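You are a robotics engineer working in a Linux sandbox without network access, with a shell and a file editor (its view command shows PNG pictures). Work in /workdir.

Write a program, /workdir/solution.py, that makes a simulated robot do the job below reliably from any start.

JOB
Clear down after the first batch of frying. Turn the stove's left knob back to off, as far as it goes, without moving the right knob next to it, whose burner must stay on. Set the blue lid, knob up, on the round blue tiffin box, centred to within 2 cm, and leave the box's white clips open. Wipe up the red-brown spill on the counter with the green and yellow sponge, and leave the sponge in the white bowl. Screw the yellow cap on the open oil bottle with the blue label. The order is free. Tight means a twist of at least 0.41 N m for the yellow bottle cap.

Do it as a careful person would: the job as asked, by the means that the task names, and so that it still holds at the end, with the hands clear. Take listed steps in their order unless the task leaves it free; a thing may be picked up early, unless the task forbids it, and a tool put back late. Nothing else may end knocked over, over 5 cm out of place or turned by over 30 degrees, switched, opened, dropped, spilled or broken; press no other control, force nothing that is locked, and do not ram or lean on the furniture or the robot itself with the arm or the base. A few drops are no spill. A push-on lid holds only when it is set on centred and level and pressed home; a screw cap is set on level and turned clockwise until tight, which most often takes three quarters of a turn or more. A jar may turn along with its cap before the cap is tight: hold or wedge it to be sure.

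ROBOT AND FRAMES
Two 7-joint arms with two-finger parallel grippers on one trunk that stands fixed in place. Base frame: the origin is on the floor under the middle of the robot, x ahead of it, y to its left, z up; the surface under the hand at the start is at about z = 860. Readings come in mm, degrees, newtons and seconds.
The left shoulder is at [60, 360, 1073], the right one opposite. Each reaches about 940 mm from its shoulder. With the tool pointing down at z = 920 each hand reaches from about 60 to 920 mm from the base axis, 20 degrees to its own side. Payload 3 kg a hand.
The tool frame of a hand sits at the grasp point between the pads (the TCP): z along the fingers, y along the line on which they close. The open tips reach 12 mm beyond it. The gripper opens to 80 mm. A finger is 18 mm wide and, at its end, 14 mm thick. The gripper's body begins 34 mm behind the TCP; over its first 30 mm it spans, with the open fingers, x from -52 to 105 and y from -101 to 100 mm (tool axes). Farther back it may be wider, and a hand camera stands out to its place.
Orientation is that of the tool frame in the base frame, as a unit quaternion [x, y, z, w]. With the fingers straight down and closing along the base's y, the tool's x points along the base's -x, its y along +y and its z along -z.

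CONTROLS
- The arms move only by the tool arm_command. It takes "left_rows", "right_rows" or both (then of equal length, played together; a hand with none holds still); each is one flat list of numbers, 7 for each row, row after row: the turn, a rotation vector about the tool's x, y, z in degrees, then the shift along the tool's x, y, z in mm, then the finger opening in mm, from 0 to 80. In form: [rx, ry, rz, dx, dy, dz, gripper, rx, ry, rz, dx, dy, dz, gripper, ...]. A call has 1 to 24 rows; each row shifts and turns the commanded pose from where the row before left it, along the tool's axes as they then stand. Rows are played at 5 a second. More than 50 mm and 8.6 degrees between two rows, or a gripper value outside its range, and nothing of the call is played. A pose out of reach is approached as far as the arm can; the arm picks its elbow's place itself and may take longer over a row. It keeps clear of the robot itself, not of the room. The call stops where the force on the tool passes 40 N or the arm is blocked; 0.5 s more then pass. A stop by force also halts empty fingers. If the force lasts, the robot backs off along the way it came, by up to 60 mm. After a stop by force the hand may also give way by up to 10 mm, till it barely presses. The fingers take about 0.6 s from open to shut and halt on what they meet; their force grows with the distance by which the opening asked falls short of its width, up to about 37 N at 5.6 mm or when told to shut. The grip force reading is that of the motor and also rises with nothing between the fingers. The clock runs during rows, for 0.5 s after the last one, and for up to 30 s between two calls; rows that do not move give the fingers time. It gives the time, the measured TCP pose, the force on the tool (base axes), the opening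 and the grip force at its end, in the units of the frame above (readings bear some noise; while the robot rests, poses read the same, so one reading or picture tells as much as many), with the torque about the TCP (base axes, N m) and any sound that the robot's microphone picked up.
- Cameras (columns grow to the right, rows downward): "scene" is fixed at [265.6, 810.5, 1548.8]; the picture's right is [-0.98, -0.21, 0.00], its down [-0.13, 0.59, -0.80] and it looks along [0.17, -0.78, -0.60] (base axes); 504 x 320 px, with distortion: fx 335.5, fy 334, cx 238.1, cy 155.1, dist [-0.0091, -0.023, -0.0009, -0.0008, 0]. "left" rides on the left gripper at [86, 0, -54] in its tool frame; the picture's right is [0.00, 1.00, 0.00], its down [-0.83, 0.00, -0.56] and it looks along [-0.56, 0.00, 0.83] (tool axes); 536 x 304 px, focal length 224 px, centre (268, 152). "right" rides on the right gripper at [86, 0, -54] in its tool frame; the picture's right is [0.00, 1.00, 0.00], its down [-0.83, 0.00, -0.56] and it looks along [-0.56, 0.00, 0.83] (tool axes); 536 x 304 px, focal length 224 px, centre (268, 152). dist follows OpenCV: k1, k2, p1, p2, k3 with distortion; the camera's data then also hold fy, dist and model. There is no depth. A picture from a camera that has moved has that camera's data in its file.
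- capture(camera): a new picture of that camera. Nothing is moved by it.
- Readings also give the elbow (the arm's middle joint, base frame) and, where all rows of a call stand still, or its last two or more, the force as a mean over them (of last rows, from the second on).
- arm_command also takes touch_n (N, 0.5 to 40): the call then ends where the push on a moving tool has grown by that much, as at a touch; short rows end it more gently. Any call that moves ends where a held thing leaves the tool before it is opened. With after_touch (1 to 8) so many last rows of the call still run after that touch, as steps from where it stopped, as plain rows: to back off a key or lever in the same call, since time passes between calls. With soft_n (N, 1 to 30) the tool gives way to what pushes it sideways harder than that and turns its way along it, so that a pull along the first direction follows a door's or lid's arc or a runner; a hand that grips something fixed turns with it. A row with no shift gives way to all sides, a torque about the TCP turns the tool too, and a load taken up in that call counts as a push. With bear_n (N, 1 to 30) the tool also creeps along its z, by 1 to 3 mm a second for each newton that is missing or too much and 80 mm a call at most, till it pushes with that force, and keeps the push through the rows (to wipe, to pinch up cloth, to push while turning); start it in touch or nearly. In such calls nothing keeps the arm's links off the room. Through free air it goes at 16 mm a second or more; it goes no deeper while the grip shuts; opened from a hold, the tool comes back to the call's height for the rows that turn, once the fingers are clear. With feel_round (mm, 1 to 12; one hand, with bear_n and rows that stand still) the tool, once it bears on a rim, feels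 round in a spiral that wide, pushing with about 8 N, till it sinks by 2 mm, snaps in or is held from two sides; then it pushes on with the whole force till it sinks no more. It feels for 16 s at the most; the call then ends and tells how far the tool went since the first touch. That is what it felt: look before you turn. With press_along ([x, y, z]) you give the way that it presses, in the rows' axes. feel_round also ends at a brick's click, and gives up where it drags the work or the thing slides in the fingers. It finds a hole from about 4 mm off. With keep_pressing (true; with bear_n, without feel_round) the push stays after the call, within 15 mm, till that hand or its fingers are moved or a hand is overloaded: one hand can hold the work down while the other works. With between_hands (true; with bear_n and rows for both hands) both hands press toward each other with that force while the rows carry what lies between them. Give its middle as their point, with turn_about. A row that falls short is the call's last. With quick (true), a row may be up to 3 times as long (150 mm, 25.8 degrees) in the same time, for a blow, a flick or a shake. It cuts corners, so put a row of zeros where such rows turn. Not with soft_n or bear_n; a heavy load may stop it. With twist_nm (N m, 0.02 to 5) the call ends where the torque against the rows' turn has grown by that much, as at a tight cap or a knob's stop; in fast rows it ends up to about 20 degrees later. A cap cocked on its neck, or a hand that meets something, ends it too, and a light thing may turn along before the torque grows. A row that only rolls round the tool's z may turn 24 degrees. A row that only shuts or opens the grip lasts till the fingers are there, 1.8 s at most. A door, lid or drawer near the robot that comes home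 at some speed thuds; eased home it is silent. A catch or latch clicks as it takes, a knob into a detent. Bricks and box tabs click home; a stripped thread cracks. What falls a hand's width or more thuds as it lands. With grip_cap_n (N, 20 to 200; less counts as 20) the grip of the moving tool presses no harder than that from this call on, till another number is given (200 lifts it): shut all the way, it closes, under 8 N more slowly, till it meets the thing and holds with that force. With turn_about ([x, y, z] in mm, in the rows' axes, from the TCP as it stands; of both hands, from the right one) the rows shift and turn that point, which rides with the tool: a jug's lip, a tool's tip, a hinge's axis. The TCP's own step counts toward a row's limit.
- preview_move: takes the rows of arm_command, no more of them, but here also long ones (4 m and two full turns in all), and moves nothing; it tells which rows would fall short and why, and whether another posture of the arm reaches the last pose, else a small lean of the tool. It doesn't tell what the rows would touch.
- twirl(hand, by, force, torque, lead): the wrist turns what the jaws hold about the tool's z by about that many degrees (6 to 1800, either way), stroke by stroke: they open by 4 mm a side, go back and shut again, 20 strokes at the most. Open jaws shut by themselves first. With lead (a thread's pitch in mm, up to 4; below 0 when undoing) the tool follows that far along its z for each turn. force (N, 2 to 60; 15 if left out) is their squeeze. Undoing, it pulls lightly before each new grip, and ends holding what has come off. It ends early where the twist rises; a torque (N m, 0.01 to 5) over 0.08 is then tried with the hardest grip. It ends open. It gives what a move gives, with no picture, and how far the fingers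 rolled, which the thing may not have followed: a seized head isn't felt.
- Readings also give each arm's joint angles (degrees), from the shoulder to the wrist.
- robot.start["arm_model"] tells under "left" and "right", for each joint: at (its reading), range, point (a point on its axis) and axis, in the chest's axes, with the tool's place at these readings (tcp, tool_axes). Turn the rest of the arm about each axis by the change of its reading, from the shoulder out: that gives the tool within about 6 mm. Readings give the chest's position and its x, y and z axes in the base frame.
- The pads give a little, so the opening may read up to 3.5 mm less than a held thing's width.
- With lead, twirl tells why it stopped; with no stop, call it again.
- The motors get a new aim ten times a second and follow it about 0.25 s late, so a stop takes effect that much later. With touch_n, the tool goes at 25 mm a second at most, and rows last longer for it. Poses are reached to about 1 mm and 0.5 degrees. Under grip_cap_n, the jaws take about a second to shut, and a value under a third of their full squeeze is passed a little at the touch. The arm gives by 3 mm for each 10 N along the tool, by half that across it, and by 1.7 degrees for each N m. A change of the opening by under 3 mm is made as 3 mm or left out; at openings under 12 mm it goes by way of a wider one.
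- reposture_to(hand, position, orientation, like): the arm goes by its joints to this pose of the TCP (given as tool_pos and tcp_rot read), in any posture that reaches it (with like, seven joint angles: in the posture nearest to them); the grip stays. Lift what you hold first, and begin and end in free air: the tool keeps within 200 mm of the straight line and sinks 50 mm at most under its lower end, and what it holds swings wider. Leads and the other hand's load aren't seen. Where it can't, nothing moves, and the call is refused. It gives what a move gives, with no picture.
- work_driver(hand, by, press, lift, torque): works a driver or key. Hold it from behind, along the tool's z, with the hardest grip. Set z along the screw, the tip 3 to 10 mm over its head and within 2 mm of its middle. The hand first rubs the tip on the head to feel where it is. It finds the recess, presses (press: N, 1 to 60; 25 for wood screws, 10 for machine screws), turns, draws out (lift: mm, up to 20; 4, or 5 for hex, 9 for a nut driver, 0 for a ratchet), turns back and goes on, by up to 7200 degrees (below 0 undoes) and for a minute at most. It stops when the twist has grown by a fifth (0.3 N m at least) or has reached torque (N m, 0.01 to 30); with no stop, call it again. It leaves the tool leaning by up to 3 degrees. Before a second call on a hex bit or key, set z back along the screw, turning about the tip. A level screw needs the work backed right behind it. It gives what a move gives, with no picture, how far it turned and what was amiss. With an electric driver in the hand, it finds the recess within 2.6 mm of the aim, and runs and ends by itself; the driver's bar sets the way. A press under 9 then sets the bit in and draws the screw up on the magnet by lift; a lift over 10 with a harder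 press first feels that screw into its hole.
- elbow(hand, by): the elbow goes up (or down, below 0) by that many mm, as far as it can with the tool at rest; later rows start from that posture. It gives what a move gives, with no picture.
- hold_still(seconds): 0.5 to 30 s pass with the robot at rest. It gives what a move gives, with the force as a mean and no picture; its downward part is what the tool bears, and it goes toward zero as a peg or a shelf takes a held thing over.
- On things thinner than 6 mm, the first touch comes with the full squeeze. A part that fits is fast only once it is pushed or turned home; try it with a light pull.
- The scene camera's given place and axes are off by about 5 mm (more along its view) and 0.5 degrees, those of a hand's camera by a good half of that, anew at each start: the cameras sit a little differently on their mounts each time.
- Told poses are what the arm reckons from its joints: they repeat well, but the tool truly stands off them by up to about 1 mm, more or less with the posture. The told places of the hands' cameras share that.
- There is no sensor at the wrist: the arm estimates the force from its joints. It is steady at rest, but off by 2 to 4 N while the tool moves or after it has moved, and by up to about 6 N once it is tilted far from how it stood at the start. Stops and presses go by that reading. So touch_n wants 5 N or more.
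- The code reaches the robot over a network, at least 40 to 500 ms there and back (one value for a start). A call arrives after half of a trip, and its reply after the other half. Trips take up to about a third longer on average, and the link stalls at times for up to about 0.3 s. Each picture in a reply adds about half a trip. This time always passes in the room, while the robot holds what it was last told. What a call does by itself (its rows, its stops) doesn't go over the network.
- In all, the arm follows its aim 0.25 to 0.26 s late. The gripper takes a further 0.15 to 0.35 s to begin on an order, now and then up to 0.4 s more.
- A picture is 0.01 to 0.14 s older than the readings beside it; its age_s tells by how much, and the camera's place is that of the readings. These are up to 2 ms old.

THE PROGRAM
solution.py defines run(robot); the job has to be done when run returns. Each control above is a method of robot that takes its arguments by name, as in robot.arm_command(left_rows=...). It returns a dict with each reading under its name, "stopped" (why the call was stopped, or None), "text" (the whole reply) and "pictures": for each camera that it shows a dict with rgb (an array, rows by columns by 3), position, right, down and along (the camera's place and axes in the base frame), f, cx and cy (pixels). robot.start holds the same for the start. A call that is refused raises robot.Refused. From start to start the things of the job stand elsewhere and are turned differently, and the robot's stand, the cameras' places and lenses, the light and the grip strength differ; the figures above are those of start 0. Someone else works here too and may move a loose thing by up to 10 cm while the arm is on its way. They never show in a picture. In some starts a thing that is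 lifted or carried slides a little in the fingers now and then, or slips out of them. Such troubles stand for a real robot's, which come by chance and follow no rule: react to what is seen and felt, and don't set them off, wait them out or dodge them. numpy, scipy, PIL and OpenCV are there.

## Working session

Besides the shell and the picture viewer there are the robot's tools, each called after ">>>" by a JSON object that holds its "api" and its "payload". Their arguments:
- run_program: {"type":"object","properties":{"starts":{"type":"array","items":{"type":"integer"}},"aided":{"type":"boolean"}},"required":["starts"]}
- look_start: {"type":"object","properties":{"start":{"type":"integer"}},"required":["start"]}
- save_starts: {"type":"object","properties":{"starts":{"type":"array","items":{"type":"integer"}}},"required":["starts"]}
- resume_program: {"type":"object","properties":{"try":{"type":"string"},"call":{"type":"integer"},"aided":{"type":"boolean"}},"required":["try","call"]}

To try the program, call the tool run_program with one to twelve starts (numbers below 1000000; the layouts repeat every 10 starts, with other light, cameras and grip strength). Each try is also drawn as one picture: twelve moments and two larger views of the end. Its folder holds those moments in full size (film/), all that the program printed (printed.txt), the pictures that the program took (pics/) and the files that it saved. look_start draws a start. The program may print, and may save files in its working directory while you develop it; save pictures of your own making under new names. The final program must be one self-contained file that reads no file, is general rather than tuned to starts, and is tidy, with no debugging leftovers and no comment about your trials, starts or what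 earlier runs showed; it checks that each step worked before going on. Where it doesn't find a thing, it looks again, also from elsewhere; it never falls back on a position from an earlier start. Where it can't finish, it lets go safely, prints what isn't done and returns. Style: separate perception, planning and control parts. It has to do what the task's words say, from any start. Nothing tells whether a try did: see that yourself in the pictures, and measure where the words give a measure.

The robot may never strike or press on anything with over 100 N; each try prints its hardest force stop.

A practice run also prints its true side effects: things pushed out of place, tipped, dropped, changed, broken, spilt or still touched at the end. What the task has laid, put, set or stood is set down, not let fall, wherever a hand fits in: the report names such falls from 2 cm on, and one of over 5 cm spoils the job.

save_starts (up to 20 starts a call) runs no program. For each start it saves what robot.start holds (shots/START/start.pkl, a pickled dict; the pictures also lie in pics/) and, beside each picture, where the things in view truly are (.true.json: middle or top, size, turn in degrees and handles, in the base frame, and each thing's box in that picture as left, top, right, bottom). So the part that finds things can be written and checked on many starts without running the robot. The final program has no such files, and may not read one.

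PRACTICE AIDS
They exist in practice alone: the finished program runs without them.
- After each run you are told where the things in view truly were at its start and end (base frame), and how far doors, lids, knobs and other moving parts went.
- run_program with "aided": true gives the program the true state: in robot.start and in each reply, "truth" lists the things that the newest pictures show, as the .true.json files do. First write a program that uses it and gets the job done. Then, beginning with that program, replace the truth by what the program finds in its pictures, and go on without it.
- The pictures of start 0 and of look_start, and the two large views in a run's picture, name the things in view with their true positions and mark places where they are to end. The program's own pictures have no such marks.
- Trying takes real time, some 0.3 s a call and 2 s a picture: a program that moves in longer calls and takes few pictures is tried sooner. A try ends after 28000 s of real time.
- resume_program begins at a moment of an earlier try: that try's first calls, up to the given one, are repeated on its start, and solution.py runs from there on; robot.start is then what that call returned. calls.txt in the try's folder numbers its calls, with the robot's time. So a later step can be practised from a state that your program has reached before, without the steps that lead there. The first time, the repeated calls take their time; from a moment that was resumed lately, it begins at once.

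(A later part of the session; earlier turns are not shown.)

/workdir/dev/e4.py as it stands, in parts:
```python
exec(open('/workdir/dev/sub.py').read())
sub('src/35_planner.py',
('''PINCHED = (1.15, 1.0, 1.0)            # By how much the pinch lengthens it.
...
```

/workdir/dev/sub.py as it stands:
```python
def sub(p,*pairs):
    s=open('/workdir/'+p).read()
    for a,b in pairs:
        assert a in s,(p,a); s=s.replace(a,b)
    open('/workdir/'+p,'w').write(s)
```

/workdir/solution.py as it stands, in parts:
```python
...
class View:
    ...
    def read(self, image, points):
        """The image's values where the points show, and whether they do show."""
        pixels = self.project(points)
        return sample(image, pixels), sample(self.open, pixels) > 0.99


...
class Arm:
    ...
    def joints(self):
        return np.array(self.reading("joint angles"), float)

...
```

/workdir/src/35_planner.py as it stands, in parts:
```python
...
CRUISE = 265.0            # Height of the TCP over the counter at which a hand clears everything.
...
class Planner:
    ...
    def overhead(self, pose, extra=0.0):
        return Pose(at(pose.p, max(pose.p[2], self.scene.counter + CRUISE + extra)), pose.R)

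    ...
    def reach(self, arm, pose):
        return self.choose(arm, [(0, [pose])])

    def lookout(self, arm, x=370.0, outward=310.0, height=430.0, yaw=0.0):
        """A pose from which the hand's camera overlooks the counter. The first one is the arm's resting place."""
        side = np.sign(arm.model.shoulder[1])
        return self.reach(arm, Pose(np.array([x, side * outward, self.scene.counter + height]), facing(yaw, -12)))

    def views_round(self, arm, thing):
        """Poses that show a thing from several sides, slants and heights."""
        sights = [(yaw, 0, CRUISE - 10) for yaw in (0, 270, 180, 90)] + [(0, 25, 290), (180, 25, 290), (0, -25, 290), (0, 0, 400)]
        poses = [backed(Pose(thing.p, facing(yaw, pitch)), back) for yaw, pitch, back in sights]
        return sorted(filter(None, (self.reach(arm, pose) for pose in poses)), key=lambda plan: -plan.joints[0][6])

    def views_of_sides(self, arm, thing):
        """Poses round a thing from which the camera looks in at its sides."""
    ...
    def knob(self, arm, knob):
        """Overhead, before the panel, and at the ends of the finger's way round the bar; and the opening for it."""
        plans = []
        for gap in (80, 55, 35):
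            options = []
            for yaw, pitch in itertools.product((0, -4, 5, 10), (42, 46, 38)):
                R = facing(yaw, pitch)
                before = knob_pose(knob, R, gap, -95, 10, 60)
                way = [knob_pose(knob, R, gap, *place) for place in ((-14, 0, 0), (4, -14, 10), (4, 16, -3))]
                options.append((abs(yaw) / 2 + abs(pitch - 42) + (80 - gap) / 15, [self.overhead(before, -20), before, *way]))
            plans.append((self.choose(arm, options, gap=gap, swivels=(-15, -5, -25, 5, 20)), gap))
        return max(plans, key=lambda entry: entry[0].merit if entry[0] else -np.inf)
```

```bash
cd /workdir; python - <<'E'
exec(open('/workdir/dev/sub.py').read())
sub('src/35_planner.py',
("""        return sorted(filter(None, (self.reach(arm, pose) for pose in poses)), key=lambda plan: -plan.joints[0][6])

    def views_of_sides""","""        return self.tour(arm, poses)

    def views_of_sides"""),
("""        return sorted(filter(None, (self.reach(arm, pose) for pose in poses)), key=lambda plan: -plan.joints[0][6])

    def view_over""","""        return self.tour(arm, poses)

    def view_over"""),
("""    def lookout(self, arm, x=370.0""","""    def tour(self, arm, poses):
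        \"\"\"Plans for those of the poses that are within reach, in the order that turns the wrist least.\"\"\"
        return sorted(filter(None, (self.reach(arm, pose) for pose in poses)), key=lambda plan: -plan.joints[0][6])

    def lookout(self, arm, x=370.0"""),
("""        sights = [(yaw, 0, CRUISE - 10) for yaw in (0, 270, 180, 90)] + [(0, 25, 290), (180, 25, 290), (0, -25, 290), (0, 0, 400)]
""","""        sights = [(yaw, 0, CRUISE - 10) for yaw in (0, 270, 180, 90)]
        sights += [(0, 25, 290), (180, 25, 290), (0, -25, 290), (0, 0, 400)]
"""),
("""                options.append((abs(yaw) / 2 + abs(pitch - 42) + (80 - gap) / 15, [self.overhead(before, -20), before, *way]))
""","""                penalty = abs(yaw) / 2 + abs(pitch - 42) + (80 - gap) / 15
                options.append((penalty, [self.overhead(before, -20), before, *way]))
"""))
E
cat src/*.py > solution.py; python dev/lint.py; python -c "import solution"; wc solution.py
```

```text
attrs never read set()
 1724  9406 81176 solution.py
```

>>> {"api": "run_program", "payload": {"starts": [400,401,402,403,404,405,406,407,408,409,410,411]}}

```text
start 400: the program ran to its end; ended at 614 s after 262 calls; force stops 0; side effects: none; picture: runs/047_start400/film.png
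truly, at the start (base frame, mm): left stove knob middle [934.0, 5.0, 906.0], turned to 90.0 degrees (shut 0.0, open 170.0); tiffin lid middle [325.0, 308.0, 879.0], turned 164.0 degrees; blue tiffin box middle [626.0, 216.0, 903.0], turned -175.0 degrees; sponge middle [319.0, 7.0, 876.0]; mixing bowl top [385.0, -388.0, 868.0], turned -125.0 degrees; blue oil bottle middle [406.0, -117.0, 961.0], turned -8.0 degrees; right stove knob middle [934.0, -85.0, 906.0], turned to 90.0 degrees (shut 0.0, open 170.0); side tiffin clip middle [528.0, 200.0, 906.0], turned to 100.0 degrees (shut 0.0, open 100.0); front tiffin clip middle [667.0, 307.0, 906.0], turned to 100.0 degrees (shut 0.0, open 100.0); back tiffin clip middle [694.0, 144.0, 906.0], turned to 100.0 degrees (shut 0.0, open 100.0); kadai pan middle [674.0, -240.0, 908.0], turned -90.0 degrees; cereal bowl middle [385.0, -388.0, 894.0], turned -125.0 degrees; yellow bottle cap middle [320.0, -130.0, 868.0], turned -90.0 degrees
truly, at the end (base frame, mm): left stove knob middle [934.0, 5.0, 906.0], turned to -0.0 degrees (shut 0.0, open 170.0); tiffin lid middle [627.0, 215.0, 960.0], turned 163.0 degrees; blue tiffin box middle [626.0, 216.0, 903.0], turned -175.0 degrees; sponge middle [385.0, -388.0, 900.0]; mixing bowl top [385.0, -388.0, 868.0], turned -125.0 degrees; blue oil bottle middle [406.0, -117.0, 961.0], turned -6.0 degrees; right stove knob middle [934.0, -85.0, 906.0], turned to 90.0 degrees (shut 0.0, open 170.0); yellow bottle cap middle [406.0, -117.0, 1057.0], turned -34.0 degrees; cereal bowl middle [385.0, -388.0, 894.0], turned -125.0 degrees; side tiffin clip middle [528.0, 200.0, 906.0], turned to 100.0 degrees (shut 0.0, open 100.0)
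truly, parts that move: left stove knob turns from 0 (shut) to 170 (open) degrees: 90 at the start, -0 to 90 on the way, -0 at the end; right stove knob turns from 0 (shut) to 170 (open) degrees: 90 at the start, 90 to 90 on the way, 90 at the end; side tiffin clip turns from 0 (shut) to 100 (open) degrees: 100 at the start, 100 to 100 on the way, 100 at the end; front tiffin clip turns from 0 (shut) to 100 (open) degrees: 100 at the start, 100 to 100 on the way, 100 at the end; back tiffin clip turns from 0 (shut) to 100 (open) degrees: 100 at the start, 100 to 100 on the way, 100 at the end; top counter unit drawer slides from 0 (shut) to 475 (open) mm: 0 at the start, 0 to 0 on the way, 0 at the end; left counter cupboard door turns from 0 (shut) to 108 (open) degrees: 0 at the start, 0 to 0 on the way, 0 at the end; second counter unit drawer slides from 0 (shut) to 475 (open) mm: 0 at the start, 0 to 0 on the way, 0 at the end
Done: calibrate the hand cameras.
Done: turn the left knob off.
Done: wipe up the spill.
Done: leave the sponge in the bowl.
Done: screw the cap on the oil bottle.
Done: set the lid on the box.

start 401: the program ran to its end; ended at 417 s after 203 calls; force stops 0; side effects: none; picture: runs/047_start401/film.png
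truly, at the start (base frame, mm): left stove knob middle [934.0, 55.0, 906.0], turned to 90.0 degrees (shut 0.0, open 170.0); tiffin lid middle [320.0, 211.0, 879.0], turned 171.0 degrees; blue tiffin box middle [570.0, 243.0, 903.0], turned 57.0 degrees; sponge middle [318.0, 76.0, 876.0]; blue oil bottle middle [314.0, -173.0, 961.0], turned 41.0 degrees; right stove knob middle [934.0, -35.0, 906.0], turned to 90.0 degrees (shut 0.0, open 170.0); back tiffin clip middle [471.0, 235.0, 906.0], turned to 100.0 degrees (shut 0.0, open 100.0); front tiffin clip middle [615.0, 154.0, 906.0], turned to 100.0 degrees (shut 0.0, open 100.0); side tiffin clip middle [619.0, 330.0, 906.0], turned to 100.0 degrees (shut 0.0, open 100.0); kadai pan middle [674.0, -190.0, 908.0], turned -90.0 degrees; mustard cup middle [602.0, -351.0, 885.0], turned -90.0 degrees; spice spoon middle [687.0, -431.0, 907.0], turned -110.0 degrees; coriander cup middle [663.0, -361.0, 885.0], turned -90.0 degrees; cumin cup middle [562.0, -400.0, 885.0], turned -90.0 degrees; chilli cup middle [624.0, -409.0, 885.0], turned -90.0 degrees; salt jar lid middle [879.0, -206.0, 967.0], turned -90.0 degrees
truly, at the end (base frame, mm): left stove knob middle [934.0, 55.0, 906.0], turned to -0.0 degrees (shut 0.0, open 170.0); tiffin lid middle [574.0, 244.0, 960.0], turned 171.0 degrees; blue tiffin box middle [570.0, 243.0, 903.0], turned 57.0 degrees; sponge middle [395.0, -415.0, 900.0]; mixing bowl top [396.0, -414.0, 868.0], turned 163.0 degrees; blue oil bottle middle [313.0, -173.0, 961.0], turned 44.0 degrees; right stove knob middle [934.0, -35.0, 906.0], turned to 90.0 degrees (shut 0.0, open 170.0); yellow bottle cap middle [313.0, -173.0, 1057.0], turned -90.0 degrees; back tiffin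 clip middle [471.0, 235.0, 906.0], turned to 100.0 degrees (shut 0.0, open 100.0); cereal bowl middle [396.0, -414.0, 894.0], turned 163.0 degrees
truly, parts that move: left stove knob turns from 0 (shut) to 170 (open) degrees: 90 at the start, -0 to 90 on the way, -0 at the end; right stove knob turns from 0 (shut) to 170 (open) degrees: 90 at the start, 90 to 90 on the way, 90 at the end; back tiffin clip turns from 0 (shut) to 100 (open) degrees: 100 at the start, 100 to 100 on the way, 100 at the end; front tiffin clip turns from 0 (shut) to 100 (open) degrees: 100 at the start, 100 to 100 on the way, 100 at the end; side tiffin clip turns from 0 (shut) to 100 (open) degrees: 100 at the start, 100 to 100 on the way, 100 at the end; left counter cupboard door turns from 0 (shut) to 108 (open) degrees: 0 at the start, 0 to 0 on the way, 0 at the end; top counter unit drawer slides from 0 (shut) to 475 (open) mm: 0 at the start, 0 to 0 on the way, 0 at the end
Done: calibrate the hand cameras.
Done: turn the left knob off.
Done: wipe up the spill.
Done: leave the sponge in the bowl.
Done: screw the cap on the oil bottle.
Done: set the lid on the box.

start 402: the program ran to its end; ended at 429 s after 198 calls; force stops 0; side effects: none; picture: runs/047_start402/film.png
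truly, at the start (base frame, mm): left stove knob middle [934.0, 105.0, 906.0], turned to 90.0 degrees (shut 0.0, open 170.0); tiffin lid middle [455.0, 273.0, 879.0], turned -45.0 degrees; blue tiffin box middle [762.0, 283.0, 903.0], turned 23.0 degrees; sponge middle [387.0, 59.0, 876.0]; mixing bowl top [345.0, -338.0, 868.0], turned 9.0 degrees; blue oil bottle middle [436.0, -71.0, 961.0], turned 99.0 degrees; right stove knob middle [934.0, 15.0, 906.0], turned to 90.0 degrees (shut 0.0, open 170.0); back tiffin clip middle [675.0, 332.0, 906.0], turned to 100.0 degrees (shut 0.0, open 100.0); front tiffin clip middle [750.0, 184.0, 906.0], turned to 100.0 degrees (shut 0.0, open 100.0); side tiffin clip middle [851.0, 328.0, 906.0], turned to 100.0 degrees (shut 0.0, open 100.0); semolina plate middle [665.0, 530.0, 873.0], turned -90.0 degrees; kadai pan middle [674.0, -140.0, 908.0], turned -90.0 degrees; lime middle [850.0, 460.0, 883.0], turned -90.0 degrees
truly, at the end (base frame, mm): left stove knob middle [934.0, 105.0, 906.0], turned to -0.0 degrees (shut 0.0, open 170.0); tiffin lid middle [762.0, 282.0, 960.0], turned -45.0 degrees; blue tiffin box middle [762.0, 283.0, 903.0], turned 23.0 degrees; sponge middle [345.0, -337.0, 900.0]; mixing bowl top [345.0, -338.0, 868.0], turned 9.0 degrees; blue oil bottle middle [435.0, -69.0, 961.0], turned 104.0 degrees; right stove knob middle [934.0, 15.0, 906.0], turned to 90.0 degrees (shut 0.0, open 170.0); yellow bottle cap middle [435.0, -69.0, 1057.0], turned -95.0 degrees; cereal bowl middle [345.0, -338.0, 894.0], turned 9.0 degrees
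truly, parts that move: left stove knob turns from 0 (shut) to 170 (open) degrees: 90 at the start, -0 to 90 on the way, -0 at the end; right stove knob turns from 0 (shut) to 170 (open) degrees: 90 at the start, 90 to 90 on the way, 90 at the end; back tiffin clip turns from 0 (shut) to 100 (open) degrees: 100 at the start, 100 to 100 on the way, 100 at the end; front tiffin clip turns from 0 (shut) to 100 (open) degrees: 100 at the start, 100 to 100 on the way, 100 at the end; side tiffin clip turns from 0 (shut) to 100 (open) degrees: 100 at the start, 100 to 100 on the way, 100 at the end; left counter cupboard door turns from 0 (shut) to 108 (open) degrees: 0 at the start, 0 to 0 on the way, 0 at the end
Done: calibrate the hand cameras.
Done: turn the left knob off.
Done: wipe up the spill.
Done: leave the sponge in the bowl.
Done: screw the cap on the oil bottle.
Done: set the lid on the box.

start 403: the program ran to its end; ended at 396 s after 200 calls; force stops 0; side effects: none; picture: runs/047_start403/film.png
truly, at the start (base frame, mm): left stove knob middle [934.0, 105.0, 906.0], turned to 90.0 degrees (shut 0.0, open 170.0); tiffin lid middle [386.0, 390.0, 879.0], turned 142.0 degrees; blue tiffin box middle [730.0, 315.0, 903.0], turned 83.0 degrees; sponge middle [362.0, 72.0, 876.0]; mixing bowl top [410.0, -331.0, 868.0], turned 4.0 degrees; blue oil bottle middle [412.0, -147.0, 961.0], turned -31.0 degrees; right stove knob middle [934.0, 15.0, 906.0], turned to 90.0 degrees (shut 0.0, open 170.0); back tiffin clip middle [645.0, 264.0, 906.0], turned to 100.0 degrees (shut 0.0, open 100.0); mustard cup middle [602.0, -301.0, 885.0], turned -90.0 degrees; side tiffin clip middle [735.0, 414.0, 906.0], turned to 100.0 degrees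 (shut 0.0, open 100.0); kadai pan middle [674.0, -140.0, 908.0], turned -90.0 degrees; spice spoon middle [687.0, -381.0, 907.0], turned -110.0 degrees; coriander cup middle [663.0, -311.0, 885.0], turned -90.0 degrees; cumin cup middle [562.0, -350.0, 885.0], turned -90.0 degrees; chilli cup middle [624.0, -359.0, 885.0], turned -90.0 degrees; round spice box middle [624.0, -359.0, 890.0], turned -90.0 degrees
truly, at the end (base frame, mm): left stove knob middle [934.0, 105.0, 906.0], turned to -0.0 degrees (shut 0.0, open 170.0); tiffin lid middle [732.0, 316.0, 960.0], turned 138.0 degrees; blue tiffin box middle [730.0, 315.0, 903.0], turned 83.0 degrees; sponge middle [411.0, -332.0, 900.0]; mixing bowl top [410.0, -331.0, 868.0], turned 4.0 degrees; blue oil bottle middle [412.0, -146.0, 961.0], turned -33.0 degrees; right stove knob middle [934.0, 15.0, 906.0], turned to 90.0 degrees (shut 0.0, open 170.0); yellow bottle cap middle [412.0, -146.0, 1057.0], turned -86.0 degrees; cereal bowl middle [410.0, -331.0, 894.0], turned 4.0 degrees
truly, parts that move: left stove knob turns from 0 (shut) to 170 (open) degrees: 90 at the start, -0 to 90 on the way, -0 at the end; right stove knob turns from 0 (shut) to 170 (open) degrees: 90 at the start, 90 to 90 on the way, 90 at the end; back tiffin clip turns from 0 (shut) to 100 (open) degrees: 100 at the start, 100 to 100 on the way, 100 at the end; side tiffin clip turns from 0 (shut) to 100 (open) degrees: 100 at the start, 100 to 100 on the way, 100 at the end; front tiffin clip turns from 0 (shut) to 100 (open) degrees: 100 at the start, 100 to 100 on the way, 100 at the end; left counter cupboard door turns from 0 (shut) to 108 (open) degrees: 0 at the start, 0 to 0 on the way, 0 at the end
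Done: calibrate the hand cameras.
Done: turn the left knob off.
Done: wipe up the spill.
Done: leave the sponge in the bowl.
Done: screw the cap on the oil bottle.
Done: set the lid on the box.

start 404: the program ran to its end; ended at 373 s after 197 calls; force stops 0; side effects: none; picture: runs/047_start404/film.png
truly, at the start (base frame, mm): left stove knob middle [934.0, 5.0, 906.0], turned to 90.0 degrees (shut 0.0, open 170.0); tiffin lid middle [349.0, 285.0, 879.0], turned -93.0 degrees; blue tiffin box middle [568.0, 132.0, 903.0], turned -4.0 degrees; sponge middle [275.0, 72.0, 876.0]; mixing bowl top [397.0, -372.0, 868.0], turned 93.0 degrees; blue oil bottle middle [454.0, -218.0, 961.0], turned -115.0 degrees; right stove knob middle [934.0, -85.0, 906.0], turned to 90.0 degrees (shut 0.0, open 170.0); side tiffin clip middle [668.0, 133.0, 906.0], turned to 100.0 degrees (shut 0.0, open 100.0); back tiffin clip middle [512.0, 214.0, 906.0], turned to 100.0 degrees (shut 0.0, open 100.0); front tiffin clip middle [513.0, 49.0, 906.0], turned to 100.0 degrees (shut 0.0, open 100.0); cereal bowl middle [397.0, -372.0, 894.0], turned 93.0 degrees; kadai pan middle [674.0, -240.0, 908.0], turned -90.0 degrees; yellow bottle cap middle [320.0, -130.0, 868.0], turned -90.0 degrees; mustard cup middle [602.0, -401.0, 885.0], turned -90.0 degrees
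truly, at the end (base frame, mm): left stove knob middle [934.0, 5.0, 906.0], turned to -0.0 degrees (shut 0.0, open 170.0); tiffin lid middle [570.0, 133.0, 960.0], turned -95.0 degrees; blue tiffin box middle [568.0, 132.0, 903.0], turned -4.0 degrees; sponge middle [397.0, -372.0, 900.0]; mixing bowl top [397.0, -372.0, 868.0], turned 93.0 degrees; blue oil bottle middle [457.0, -214.0, 961.0], turned -120.0 degrees; right stove knob middle [934.0, -85.0, 906.0], turned to 90.0 degrees (shut 0.0, open 170.0); yellow bottle cap middle [457.0, -214.0, 1057.0], turned -98.0 degrees; cereal bowl middle [397.0, -372.0, 894.0], turned 93.0 degrees; back tiffin clip middle [512.0, 214.0, 906.0], turned to 100.0 degrees (shut 0.0, open 100.0)
truly, parts that move: left stove knob turns from 0 (shut) to 170 (open) degrees: 90 at the start, -0 to 90 on the way, -0 at the end; right stove knob turns from 0 (shut) to 170 (open) degrees: 90 at the start, 90 to 90 on the way, 90 at the end; side tiffin clip turns from 0 (shut) to 100 (open) degrees: 100 at the start, 100 to 100 on the way, 100 at the end; back tiffin clip turns from 0 (shut) to 100 (open) degrees: 100 at the start, 100 to 100 on the way, 100 at the end; front tiffin clip turns from 0 (shut) to 100 (open) degrees: 100 at the start, 100 to 100 on the way, 100 at the end; left counter cupboard door turns from 0 (shut) to 108 (open) degrees: 0 at the start, 0 to 0 on the way, 0 at the end; top counter unit drawer slides from 0 (shut) to 475 (open) mm: 0 at the start, 0 to 0 on the way, 0 at the end
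Done: calibrate the hand cameras.
Done: turn the left knob off.
Done: wipe up the spill.
Done: leave the sponge in the bowl.
Done: screw the cap on the oil bottle.
Done: set the lid on the box.

start 405: the program ran to its end; ended at 464 s after 225 calls; force stops 0; side effects: none; picture: runs/047_start405/film.png
truly, at the start (base frame, mm): left stove knob middle [934.0, 55.0, 906.0], turned to 90.0 degrees (shut 0.0, open 170.0); tiffin lid middle [309.0, 357.0, 879.0], turned 19.0 degrees; blue tiffin box middle [668.0, 266.0, 903.0], turned -76.0 degrees; sponge middle [365.0, 98.0, 876.0]; blue oil bottle middle [314.0, -169.0, 961.0], turned -83.0 degrees; right stove knob middle [934.0, -35.0, 906.0], turned to 90.0 degrees (shut 0.0, open 170.0); front tiffin clip middle [572.0, 294.0, 906.0], turned to 100.0 degrees (shut 0.0, open 100.0); kadai pan middle [674.0, -190.0, 908.0], turned -90.0 degrees; back tiffin clip middle [730.0, 344.0, 906.0], turned to 100.0 degrees (shut 0.0, open 100.0); side tiffin clip middle [698.0, 171.0, 906.0], turned to 100.0 degrees (shut 0.0, open 100.0); mustard cup middle [602.0, -351.0, 885.0], turned -90.0 degrees; cumin cup middle [562.0, -400.0, 885.0], turned -90.0 degrees; coriander cup middle [663.0, -361.0, 885.0], turned -90.0 degrees; chilli cup middle [624.0, -409.0, 885.0], turned -90.0 degrees; blue work mat middle [734.0, -133.0, 861.0], turned -90.0 degrees; salt jar lid middle [879.0, -206.0, 967.0], turned -90.0 degrees
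truly, at the end (base frame, mm): left stove knob middle [934.0, 55.0, 906.0], turned to -0.0 degrees (shut 0.0, open 170.0); tiffin lid middle [669.0, 265.0, 960.0], turned 19.0 degrees; blue tiffin box middle [668.0, 266.0, 903.0], turned -76.0 degrees; sponge middle [315.0, -396.0, 901.0]; mixing bowl top [317.0, -397.0, 868.0], turned -38.0 degrees; blue oil bottle middle [315.0, -168.0, 961.0], turned -80.0 degrees; right stove knob middle [934.0, -35.0, 906.0], turned to 90.0 degrees (shut 0.0, open 170.0); yellow bottle cap middle [315.0, -168.0, 1057.0], turned -85.0 degrees; cereal bowl middle [317.0, -397.0, 894.0], turned -38.0 degrees; front tiffin clip middle [572.0, 294.0, 906.0], turned to 100.0 degrees (shut 0.0, open 100.0)
truly, parts that move: left stove knob turns from 0 (shut) to 170 (open) degrees: 90 at the start, -0 to 90 on the way, -0 at the end; right stove knob turns from 0 (shut) to 170 (open) degrees: 90 at the start, 90 to 90 on the way, 90 at the end; front tiffin clip turns from 0 (shut) to 100 (open) degrees: 100 at the start, 100 to 100 on the way, 100 at the end; back tiffin clip turns from 0 (shut) to 100 (open) degrees: 100 at the start, 100 to 100 on the way, 100 at the end; side tiffin clip turns from 0 (shut) to 100 (open) degrees: 100 at the start, 100 to 100 on the way, 100 at the end; left counter cupboard door turns from 0 (shut) to 108 (open) degrees: 0 at the start, 0 to 0 on the way, 0 at the end; top counter unit drawer slides from 0 (shut) to 475 (open) mm: 0 at the start, 0 to 0 on the way, 0 at the end
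Done: calibrate the hand cameras.
Done: turn the left knob off.
Done: wipe up the spill.
Done: leave the sponge in the bowl.
Done: screw the cap on the oil bottle.
Done: set the lid on the box.

start 406: the program ran to its end; ended at 509 s after 215 calls; force stops 0; side effects: none; picture: runs/047_start406/film.png
truly, at the start (base frame, mm): left stove knob middle [934.0, 105.0, 906.0], turned to 90.0 degrees (shut 0.0, open 170.0); tiffin lid middle [314.0, 291.0, 879.0], turned -148.0 degrees; blue tiffin box middle [515.0, 253.0, 903.0], turned 20.0 degrees; sponge middle [320.0, 96.0, 876.0]; blue oil bottle middle [475.0, -112.0, 961.0], turned -87.0 degrees; right stove knob middle [934.0, 15.0, 906.0], turned to 90.0 degrees (shut 0.0, open 170.0); mustard cup middle [602.0, -301.0, 885.0], turned -90.0 degrees; spice spoon middle [687.0, -381.0, 907.0], turned -110.0 degrees; coriander cup middle [663.0, -311.0, 885.0], turned -90.0 degrees; kadai pan middle [674.0, -140.0, 908.0], turned -90.0 degrees; cumin cup middle [562.0, -350.0, 885.0], turned -90.0 degrees; chilli cup middle [624.0, -359.0, 885.0], turned -90.0 degrees; front tiffin clip middle [498.0, 155.0, 906.0], turned to 100.0 degrees (shut 0.0, open 100.0); round spice box middle [624.0, -359.0, 890.0], turned -90.0 degrees; side tiffin clip middle [606.0, 294.0, 906.0], turned to 100.0 degrees (shut 0.0, open 100.0); turmeric cup middle [685.0, -369.0, 885.0], turned -90.0 degrees
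truly, at the end (base frame, mm): left stove knob middle [934.0, 105.0, 906.0], turned to -0.0 degrees (shut 0.0, open 170.0); tiffin lid middle [516.0, 252.0, 960.0], turned -148.0 degrees; blue tiffin box middle [515.0, 253.0, 903.0], turned 20.0 degrees; sponge middle [353.0, -354.0, 900.0]; mixing bowl top [353.0, -352.0, 868.0], turned -15.0 degrees; blue oil bottle middle [475.0, -112.0, 961.0], turned -85.0 degrees; right stove knob middle [934.0, 15.0, 906.0], turned to 90.0 degrees (shut 0.0, open 170.0); yellow bottle cap middle [475.0, -112.0, 1057.0], turned -84.0 degrees; back tiffin clip middle [430.0, 305.0, 906.0], turned to 100.0 degrees (shut 0.0, open 100.0); cereal bowl middle [353.0, -352.0, 894.0], turned -15.0 degrees; front tiffin clip middle [498.0, 155.0, 906.0], turned to 100.0 degrees (shut 0.0, open 100.0)
truly, parts that move: left stove knob turns from 0 (shut) to 170 (open) degrees: 90 at the start, -0 to 90 on the way, -0 at the end; right stove knob turns from 0 (shut) to 170 (open) degrees: 90 at the start, 90 to 90 on the way, 90 at the end; front tiffin clip turns from 0 (shut) to 100 (open) degrees: 100 at the start, 100 to 100 on the way, 100 at the end; side tiffin clip turns from 0 (shut) to 100 (open) degrees: 100 at the start, 100 to 100 on the way, 100 at the end; back tiffin clip turns from 0 (shut) to 100 (open) degrees: 100 at the start, 100 to 100 on the way, 100 at the end; left counter cupboard door turns from 0 (shut) to 108 (open) degrees: 0 at the start, 0 to 0 on the way, 0 at the end
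Done: calibrate the hand cameras.
Done: turn the left knob off.
Done: wipe up the spill.
Done: leave the sponge in the bowl.
Done: screw the cap on the oil bottle.
Done: set the lid on the box.

start 407: the program ran to its end; ended at 470 s after 237 calls; force stops 0; side effects: none; picture: runs/047_start407/film.png
truly, at the start (base frame, mm): left stove knob middle [934.0, 105.0, 906.0], turned to 90.0 degrees (shut 0.0, open 170.0); tiffin lid middle [385.0, 274.0, 879.0], turned 87.0 degrees; blue tiffin box middle [599.0, 272.0, 903.0], turned 19.0 degrees; sponge middle [311.0, 110.0, 876.0]; mixing bowl top [318.0, -315.0, 868.0], turned -141.0 degrees; blue oil bottle middle [358.0, -104.0, 961.0], turned -94.0 degrees; right stove knob middle [934.0, 15.0, 906.0], turned to 90.0 degrees (shut 0.0, open 170.0); back tiffin clip middle [515.0, 326.0, 906.0], turned to 100.0 degrees (shut 0.0, open 100.0); side tiffin clip middle [691.0, 311.0, 906.0], turned to 100.0 degrees (shut 0.0, open 100.0); front tiffin clip middle [580.0, 174.0, 906.0], turned to 100.0 degrees (shut 0.0, open 100.0); kadai pan middle [674.0, -140.0, 908.0], turned -90.0 degrees; mustard cup middle [602.0, -301.0, 885.0], turned -90.0 degrees; cumin cup middle [562.0, -350.0, 885.0], turned -90.0 degrees
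truly, at the end (base frame, mm): left stove knob middle [934.0, 105.0, 906.0], turned to -0.0 degrees (shut 0.0, open 170.0); tiffin lid middle [602.0, 272.0, 963.0], turned 80.0 degrees; blue tiffin box middle [599.0, 272.0, 903.0], turned 19.0 degrees; sponge middle [318.0, -317.0, 901.0]; mixing bowl top [318.0, -315.0, 868.0], turned -141.0 degrees; blue oil bottle middle [358.0, -103.0, 961.0], turned -95.0 degrees; right stove knob middle [934.0, 15.0, 906.0], turned to 90.0 degrees (shut 0.0, open 170.0); yellow bottle cap middle [358.0, -103.0, 1057.0], turned -107.0 degrees; cereal bowl middle [318.0, -315.0, 894.0], turned -141.0 degrees; back tiffin clip middle [515.0, 326.0, 906.0], turned to 100.0 degrees (shut 0.0, open 100.0)
truly, parts that move: left stove knob turns from 0 (shut) to 170 (open) degrees: 90 at the start, -0 to 90 on the way, -0 at the end; right stove knob turns from 0 (shut) to 170 (open) degrees: 90 at the start, 90 to 90 on the way, 90 at the end; back tiffin clip turns from 0 (shut) to 100 (open) degrees: 100 at the start, 100 to 100 on the way, 100 at the end; side tiffin clip turns from 0 (shut) to 100 (open) degrees: 100 at the start, 100 to 100 on the way, 100 at the end; front tiffin clip turns from 0 (shut) to 100 (open) degrees: 100 at the start, 100 to 100 on the way, 100 at the end; left counter cupboard door turns from 0 (shut) to 108 (open) degrees: 0 at the start, 0 to 0 on the way, 0 at the end
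Done: calibrate the hand cameras.
Done: turn the left knob off.
Done: wipe up the spill.
Done: leave the sponge in the bowl.
Done: screw the cap on the oil bottle.
Trying to set the lid on the box: the lid slipped out of the left hand.
Done: set the lid on the box.

start 408: the program ran to its end; ended at 518 s after 216 calls; force stops 0; side effects: none; picture: runs/047_start408/film.png
truly, at the start (base frame, mm): left stove knob middle [934.0, 105.0, 906.0], turned to 90.0 degrees (shut 0.0, open 170.0); tiffin lid middle [401.0, 318.0, 879.0], turned 81.0 degrees; blue tiffin box middle [658.0, 301.0, 903.0], turned -18.0 degrees; sponge middle [306.0, 165.0, 876.0]; mixing bowl top [416.0, -320.0, 868.0], turned 95.0 degrees; blue oil bottle middle [400.0, -71.0, 961.0], turned -170.0 degrees; right stove knob middle [934.0, 15.0, 906.0], turned to 90.0 degrees (shut 0.0, open 170.0); front tiffin clip middle [584.0, 234.0, 906.0], turned to 100.0 degrees (shut 0.0, open 100.0); back tiffin clip middle [624.0, 395.0, 906.0], turned to 100.0 degrees (shut 0.0, open 100.0); cereal bowl middle [416.0, -320.0, 894.0], turned 95.0 degrees; kadai pan middle [674.0, -140.0, 908.0], turned -90.0 degrees; side tiffin clip middle [755.0, 277.0, 906.0], turned to 100.0 degrees (shut 0.0, open 100.0); yellow bottle cap middle [320.0, -30.0, 868.0], turned -90.0 degrees; mustard cup middle [602.0, -301.0, 885.0], turned -90.0 degrees; cumin cup middle [563.0, -349.0, 885.0], turned -90.0 degrees
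truly, at the end (base frame, mm): left stove knob middle [934.0, 105.0, 906.0], turned to -0.0 degrees (shut 0.0, open 170.0); tiffin lid middle [659.0, 301.0, 960.0], turned 80.0 degrees; blue tiffin box middle [658.0, 301.0, 903.0], turned -18.0 degrees; sponge middle [416.0, -320.0, 900.0]; mixing bowl top [416.0, -320.0, 868.0], turned 95.0 degrees; blue oil bottle middle [399.0, -71.0, 961.0], turned -165.0 degrees; right stove knob middle [934.0, 15.0, 906.0], turned to 90.0 degrees (shut 0.0, open 170.0); yellow bottle cap middle [399.0, -71.0, 1057.0], turned -82.0 degrees; cereal bowl middle [416.0, -320.0, 894.0], turned 95.0 degrees; front tiffin clip middle [584.0, 234.0, 906.0], turned to 100.0 degrees (shut 0.0, open 100.0)
truly, parts that move: left stove knob turns from 0 (shut) to 170 (open) degrees: 90 at the start, -0 to 90 on the way, -0 at the end; right stove knob turns from 0 (shut) to 170 (open) degrees: 90 at the start, 90 to 90 on the way, 90 at the end; front tiffin clip turns from 0 (shut) to 100 (open) degrees: 100 at the start, 100 to 100 on the way, 100 at the end; back tiffin clip turns from 0 (shut) to 100 (open) degrees: 100 at the start, 100 to 100 on the way, 100 at the end; side tiffin clip turns from 0 (shut) to 100 (open) degrees: 100 at the start, 100 to 100 on the way, 100 at the end; left counter cupboard door turns from 0 (shut) to 108 (open) degrees: 0 at the start, 0 to 0 on the way, 0 at the end; top counter unit drawer slides from 0 (shut) to 475 (open) mm: 0 at the start, 0 to 0 on the way, 0 at the end
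Done: calibrate the hand cameras.
Done: turn the left knob off.
Done: wipe up the spill.
Done: leave the sponge in the bowl.
Done: screw the cap on the oil bottle.
Done: set the lid on the box.

start 409: the program ran to its end; ended at 413 s after 214 calls; force stops 0; side effects: none; picture: runs/047_start409/film.png
truly, at the start (base frame, mm): left stove knob middle [934.0, 105.0, 906.0], turned to 90.0 degrees (shut 0.0, open 170.0); tiffin lid middle [441.0, 279.0, 879.0], turned -94.0 degrees; blue tiffin box middle [428.0, 489.0, 903.0], turned 39.0 degrees; sponge middle [364.0, 93.0, 876.0]; blue oil bottle middle [451.0, -49.0, 961.0], turned 92.0 degrees; right stove knob middle [934.0, 15.0, 906.0], turned to 90.0 degrees (shut 0.0, open 170.0); kadai pan middle [674.0, -140.0, 908.0], turned -90.0 degrees; cereal bowl middle [330.0, -183.0, 894.0], turned -83.0 degrees; mustard cup middle [602.0, -301.0, 885.0], turned -90.0 degrees; cumin cup middle [562.0, -350.0, 885.0], turned -90.0 degrees; coriander cup middle [663.0, -311.0, 885.0], turned -90.0 degrees; chilli cup middle [624.0, -359.0, 885.0], turned -90.0 degrees; yellow bottle cap middle [320.0, -30.0, 868.0], turned -90.0 degrees; front tiffin clip middle [444.0, 391.0, 906.0], turned to 100.0 degrees (shut 0.0, open 100.0); round spice box middle [624.0, -359.0, 890.0], turned -90.0 degrees; spice spoon middle [687.0, -381.0, 907.0], turned -110.0 degrees
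truly, at the end (base frame, mm): left stove knob middle [934.0, 105.0, 906.0], turned to -0.0 degrees (shut 0.0, open 170.0); tiffin lid middle [430.0, 488.0, 960.0], turned -84.0 degrees; blue tiffin box middle [428.0, 489.0, 903.0], turned 39.0 degrees; sponge middle [330.0, -183.0, 901.0]; mixing bowl top [330.0, -183.0, 868.0], turned -83.0 degrees; blue oil bottle middle [450.0, -49.0, 961.0], turned 92.0 degrees; right stove knob middle [934.0, 15.0, 906.0], turned to 90.0 degrees (shut 0.0, open 170.0); yellow bottle cap middle [450.0, -49.0, 1057.0], turned -50.0 degrees; front tiffin clip middle [444.0, 391.0, 906.0], turned to 100.0 degrees (shut 0.0, open 100.0); cereal bowl middle [330.0, -183.0, 894.0], turned -83.0 degrees; back tiffin clip middle [331.0, 511.0, 906.0], turned to 100.0 degrees (shut 0.0, open 100.0)
truly, parts that move: left stove knob turns from 0 (shut) to 170 (open) degrees: 90 at the start, -0 to 90 on the way, -0 at the end; right stove knob turns from 0 (shut) to 170 (open) degrees: 90 at the start, 90 to 90 on the way, 90 at the end; front tiffin clip turns from 0 (shut) to 100 (open) degrees: 100 at the start, 100 to 100 on the way, 100 at the end; back tiffin clip turns from 0 (shut) to 100 (open) degrees: 100 at the start, 100 to 100 on the way, 100 at the end; side tiffin clip turns from 0 (shut) to 100 (open) degrees: 100 at the start, 100 to 100 on the way, 100 at the end; left counter cupboard door turns from 0 (shut) to 108 (open) degrees: 0 at the start, 0 to 0 on the way, 0 at the end; top counter unit drawer slides from 0 (shut) to 475 (open) mm: 0 at the start, 0 to 0 on the way, 0 at the end
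Done: calibrate the hand cameras.
Done: turn the left knob off.
Done: wipe up the spill.
Done: leave the sponge in the bowl.
Done: screw the cap on the oil bottle.
Done: set the lid on the box.

start 410: the program ran to its end; ended at 492 s after 214 calls; force stops 0; side effects: none; picture: runs/047_start410/film.png
truly, at the start (base frame, mm): left stove knob middle [934.0, 5.0, 906.0], turned to 90.0 degrees (shut 0.0, open 170.0); tiffin lid middle [325.0, 308.0, 879.0], turned 164.0 degrees; blue tiffin box middle [626.0, 216.0, 903.0], turned -175.0 degrees; sponge middle [319.0, 7.0, 876.0]; blue oil bottle middle [406.0, -117.0, 961.0], turned -8.0 degrees; right stove knob middle [934.0, -85.0, 906.0], turned to 90.0 degrees (shut 0.0, open 170.0); kadai pan middle [674.0, -240.0, 908.0], turned -90.0 degrees; side tiffin clip middle [528.0, 200.0, 906.0], turned to 100.0 degrees (shut 0.0, open 100.0); front tiffin clip middle [667.0, 307.0, 906.0], turned to 100.0 degrees (shut 0.0, open 100.0); mustard cup middle [602.0, -401.0, 885.0], turned -90.0 degrees; back tiffin clip middle [694.0, 144.0, 906.0], turned to 100.0 degrees (shut 0.0, open 100.0); coriander cup middle [663.0, -411.0, 885.0], turned -90.0 degrees; cumin cup middle [563.0, -449.0, 885.0], turned -90.0 degrees; salt jar lid middle [879.0, -256.0, 967.0], turned -90.0 degrees; spice spoon middle [687.0, -481.0, 907.0], turned -110.0 degrees; chilli cup middle [624.0, -459.0, 885.0], turned -90.0 degrees
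truly, at the end (base frame, mm): left stove knob middle [934.0, 5.0, 906.0], turned to -0.0 degrees (shut 0.0, open 170.0); tiffin lid middle [627.0, 216.0, 960.0], turned 164.0 degrees; blue tiffin box middle [626.0, 216.0, 903.0], turned -175.0 degrees; sponge middle [385.0, -388.0, 900.0]; mixing bowl top [385.0, -388.0, 868.0], turned -125.0 degrees; blue oil bottle middle [405.0, -112.0, 961.0], turned -15.0 degrees; right stove knob middle [934.0, -85.0, 906.0], turned to 90.0 degrees (shut 0.0, open 170.0); yellow bottle cap middle [405.0, -112.0, 1057.0], turned -61.0 degrees; cereal bowl middle [385.0, -388.0, 894.0], turned -125.0 degrees; side tiffin clip middle [528.0, 200.0, 906.0], turned to 100.0 degrees (shut 0.0, open 100.0)
truly, parts that move: left stove knob turns from 0 (shut) to 170 (open) degrees: 90 at the start, -0 to 90 on the way, -0 at the end; right stove knob turns from 0 (shut) to 170 (open) degrees: 90 at the start, 90 to 90 on the way, 90 at the end; side tiffin clip turns from 0 (shut) to 100 (open) degrees: 100 at the start, 100 to 100 on the way, 100 at the end; front tiffin clip turns from 0 (shut) to 100 (open) degrees: 100 at the start, 100 to 100 on the way, 100 at the end; back tiffin clip turns from 0 (shut) to 100 (open) degrees: 100 at the start, 100 to 100 on the way, 100 at the end; left counter cupboard door turns from 0 (shut) to 108 (open) degrees: 0 at the start, 0 to 0 on the way, 0 at the end; top counter unit drawer slides from 0 (shut) to 475 (open) mm: 0 at the start, 0 to 0 on the way, 0 at the end
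Done: calibrate the hand cameras.
Done: turn the left knob off.
Done: wipe up the spill.
Done: leave the sponge in the bowl.
Done: screw the cap on the oil bottle.
Done: set the lid on the box.

start 411: the program ran to its end; ended at 524 s after 223 calls; force stops 0; side effects: none; picture: runs/047_start411/film.png
truly, at the start (base frame, mm): left stove knob middle [934.0, 55.0, 906.0], turned to 90.0 degrees (shut 0.0, open 170.0); tiffin lid middle [320.0, 211.0, 879.0], turned 171.0 degrees; blue tiffin box middle [570.0, 243.0, 903.0], turned 57.0 degrees; sponge middle [318.0, 76.0, 876.0]; mixing bowl top [396.0, -414.0, 868.0], turned 163.0 degrees; blue oil bottle middle [314.0, -173.0, 961.0], turned 41.0 degrees; right stove knob middle [934.0, -35.0, 906.0], turned to 90.0 degrees (shut 0.0, open 170.0); back tiffin clip middle [471.0, 235.0, 906.0], turned to 100.0 degrees (shut 0.0, open 100.0); front tiffin clip middle [615.0, 154.0, 906.0], turned to 100.0 degrees (shut 0.0, open 100.0); kadai pan middle [674.0, -190.0, 908.0], turned -90.0 degrees; mustard cup middle [602.0, -351.0, 885.0], turned -90.0 degrees; side tiffin clip middle [619.0, 330.0, 906.0], turned to 100.0 degrees (shut 0.0, open 100.0); cumin cup middle [562.0, -400.0, 885.0], turned -90.0 degrees; coriander cup middle [663.0, -361.0, 885.0], turned -90.0 degrees; chilli cup middle [624.0, -409.0, 885.0], turned -90.0 degrees; round spice box middle [624.0, -409.0, 890.0], turned -90.0 degrees
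truly, at the end (base frame, mm): left stove knob middle [934.0, 55.0, 906.0], turned to -0.0 degrees (shut 0.0, open 170.0); tiffin lid middle [572.0, 244.0, 960.0], turned 171.0 degrees; blue tiffin box middle [570.0, 243.0, 903.0], turned 57.0 degrees; sponge middle [396.0, -413.0, 900.0]; mixing bowl top [396.0, -414.0, 868.0], turned 163.0 degrees; blue oil bottle middle [313.0, -173.0, 961.0], turned 44.0 degrees; right stove knob middle [934.0, -35.0, 906.0], turned to 90.0 degrees (shut 0.0, open 170.0); yellow bottle cap middle [313.0, -173.0, 1057.0], turned -96.0 degrees; back tiffin clip middle [471.0, 235.0, 906.0], turned to 100.0 degrees (shut 0.0, open 100.0); cereal bowl middle [396.0, -414.0, 894.0], turned 163.0 degrees
truly, parts that move: left stove knob turns from 0 (shut) to 170 (open) degrees: 90 at the start, -0 to 90 on the way, -0 at the end; right stove knob turns from 0 (shut) to 170 (open) degrees: 90 at the start, 90 to 90 on the way, 90 at the end; back tiffin clip turns from 0 (shut) to 100 (open) degrees: 100 at the start, 100 to 100 on the way, 100 at the end; front tiffin clip turns from 0 (shut) to 100 (open) degrees: 100 at the start, 100 to 100 on the way, 100 at the end; side tiffin clip turns from 0 (shut) to 100 (open) degrees: 100 at the start, 100 to 100 on the way, 100 at the end; left counter cupboard door turns from 0 (shut) to 108 (open) degrees: 0 at the start, 0 to 0 on the way, 0 at the end; top counter unit drawer slides from 0 (shut) to 475 (open) mm: 0 at the start, 0 to 0 on the way, 0 at the end
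Done: calibrate the hand cameras.
Done: turn the left knob off.
Done: wipe up the spill.
Done: leave the sponge in the bowl.
Done: screw the cap on the oil bottle.
Done: set the lid on the box.
```

```bash
cd /workdir; cp solution.py solution_047.py; ls runs/047_start400 runs/047_start400/film; ls runs/047_start400/pics | wc -l; python - <<'E'
from PIL import Image
ims=[]
for s in range(400,412):
    im=Image.open(f'runs/047_start{s}/film.png'); 
    ims.append(im.crop((640,600,1280,1000)))
print(ims[0].size)
for k in range(2):
    M=Image.new('RGB',(1280,1200))
    for i,im in enumerate(ims[6*k:6*k+6]): M.paste(im,((i%2)*640,(i//2)*400))
    M.save(f'dev/end{k}.png')
E
```

```text
runs/047_start400:
calls.txt
film
film.png
pics
printed.txt
solution.py

runs/047_start400/film:
00_0s.png
01_31s.png
02_55s.png
03_83s.png
04_116s.png
05_147s.png
06_196s.png
07_245s.png
08_304s.png
09_378s.png
10_503s.png
11_614s.png
164
(640, 400)
```

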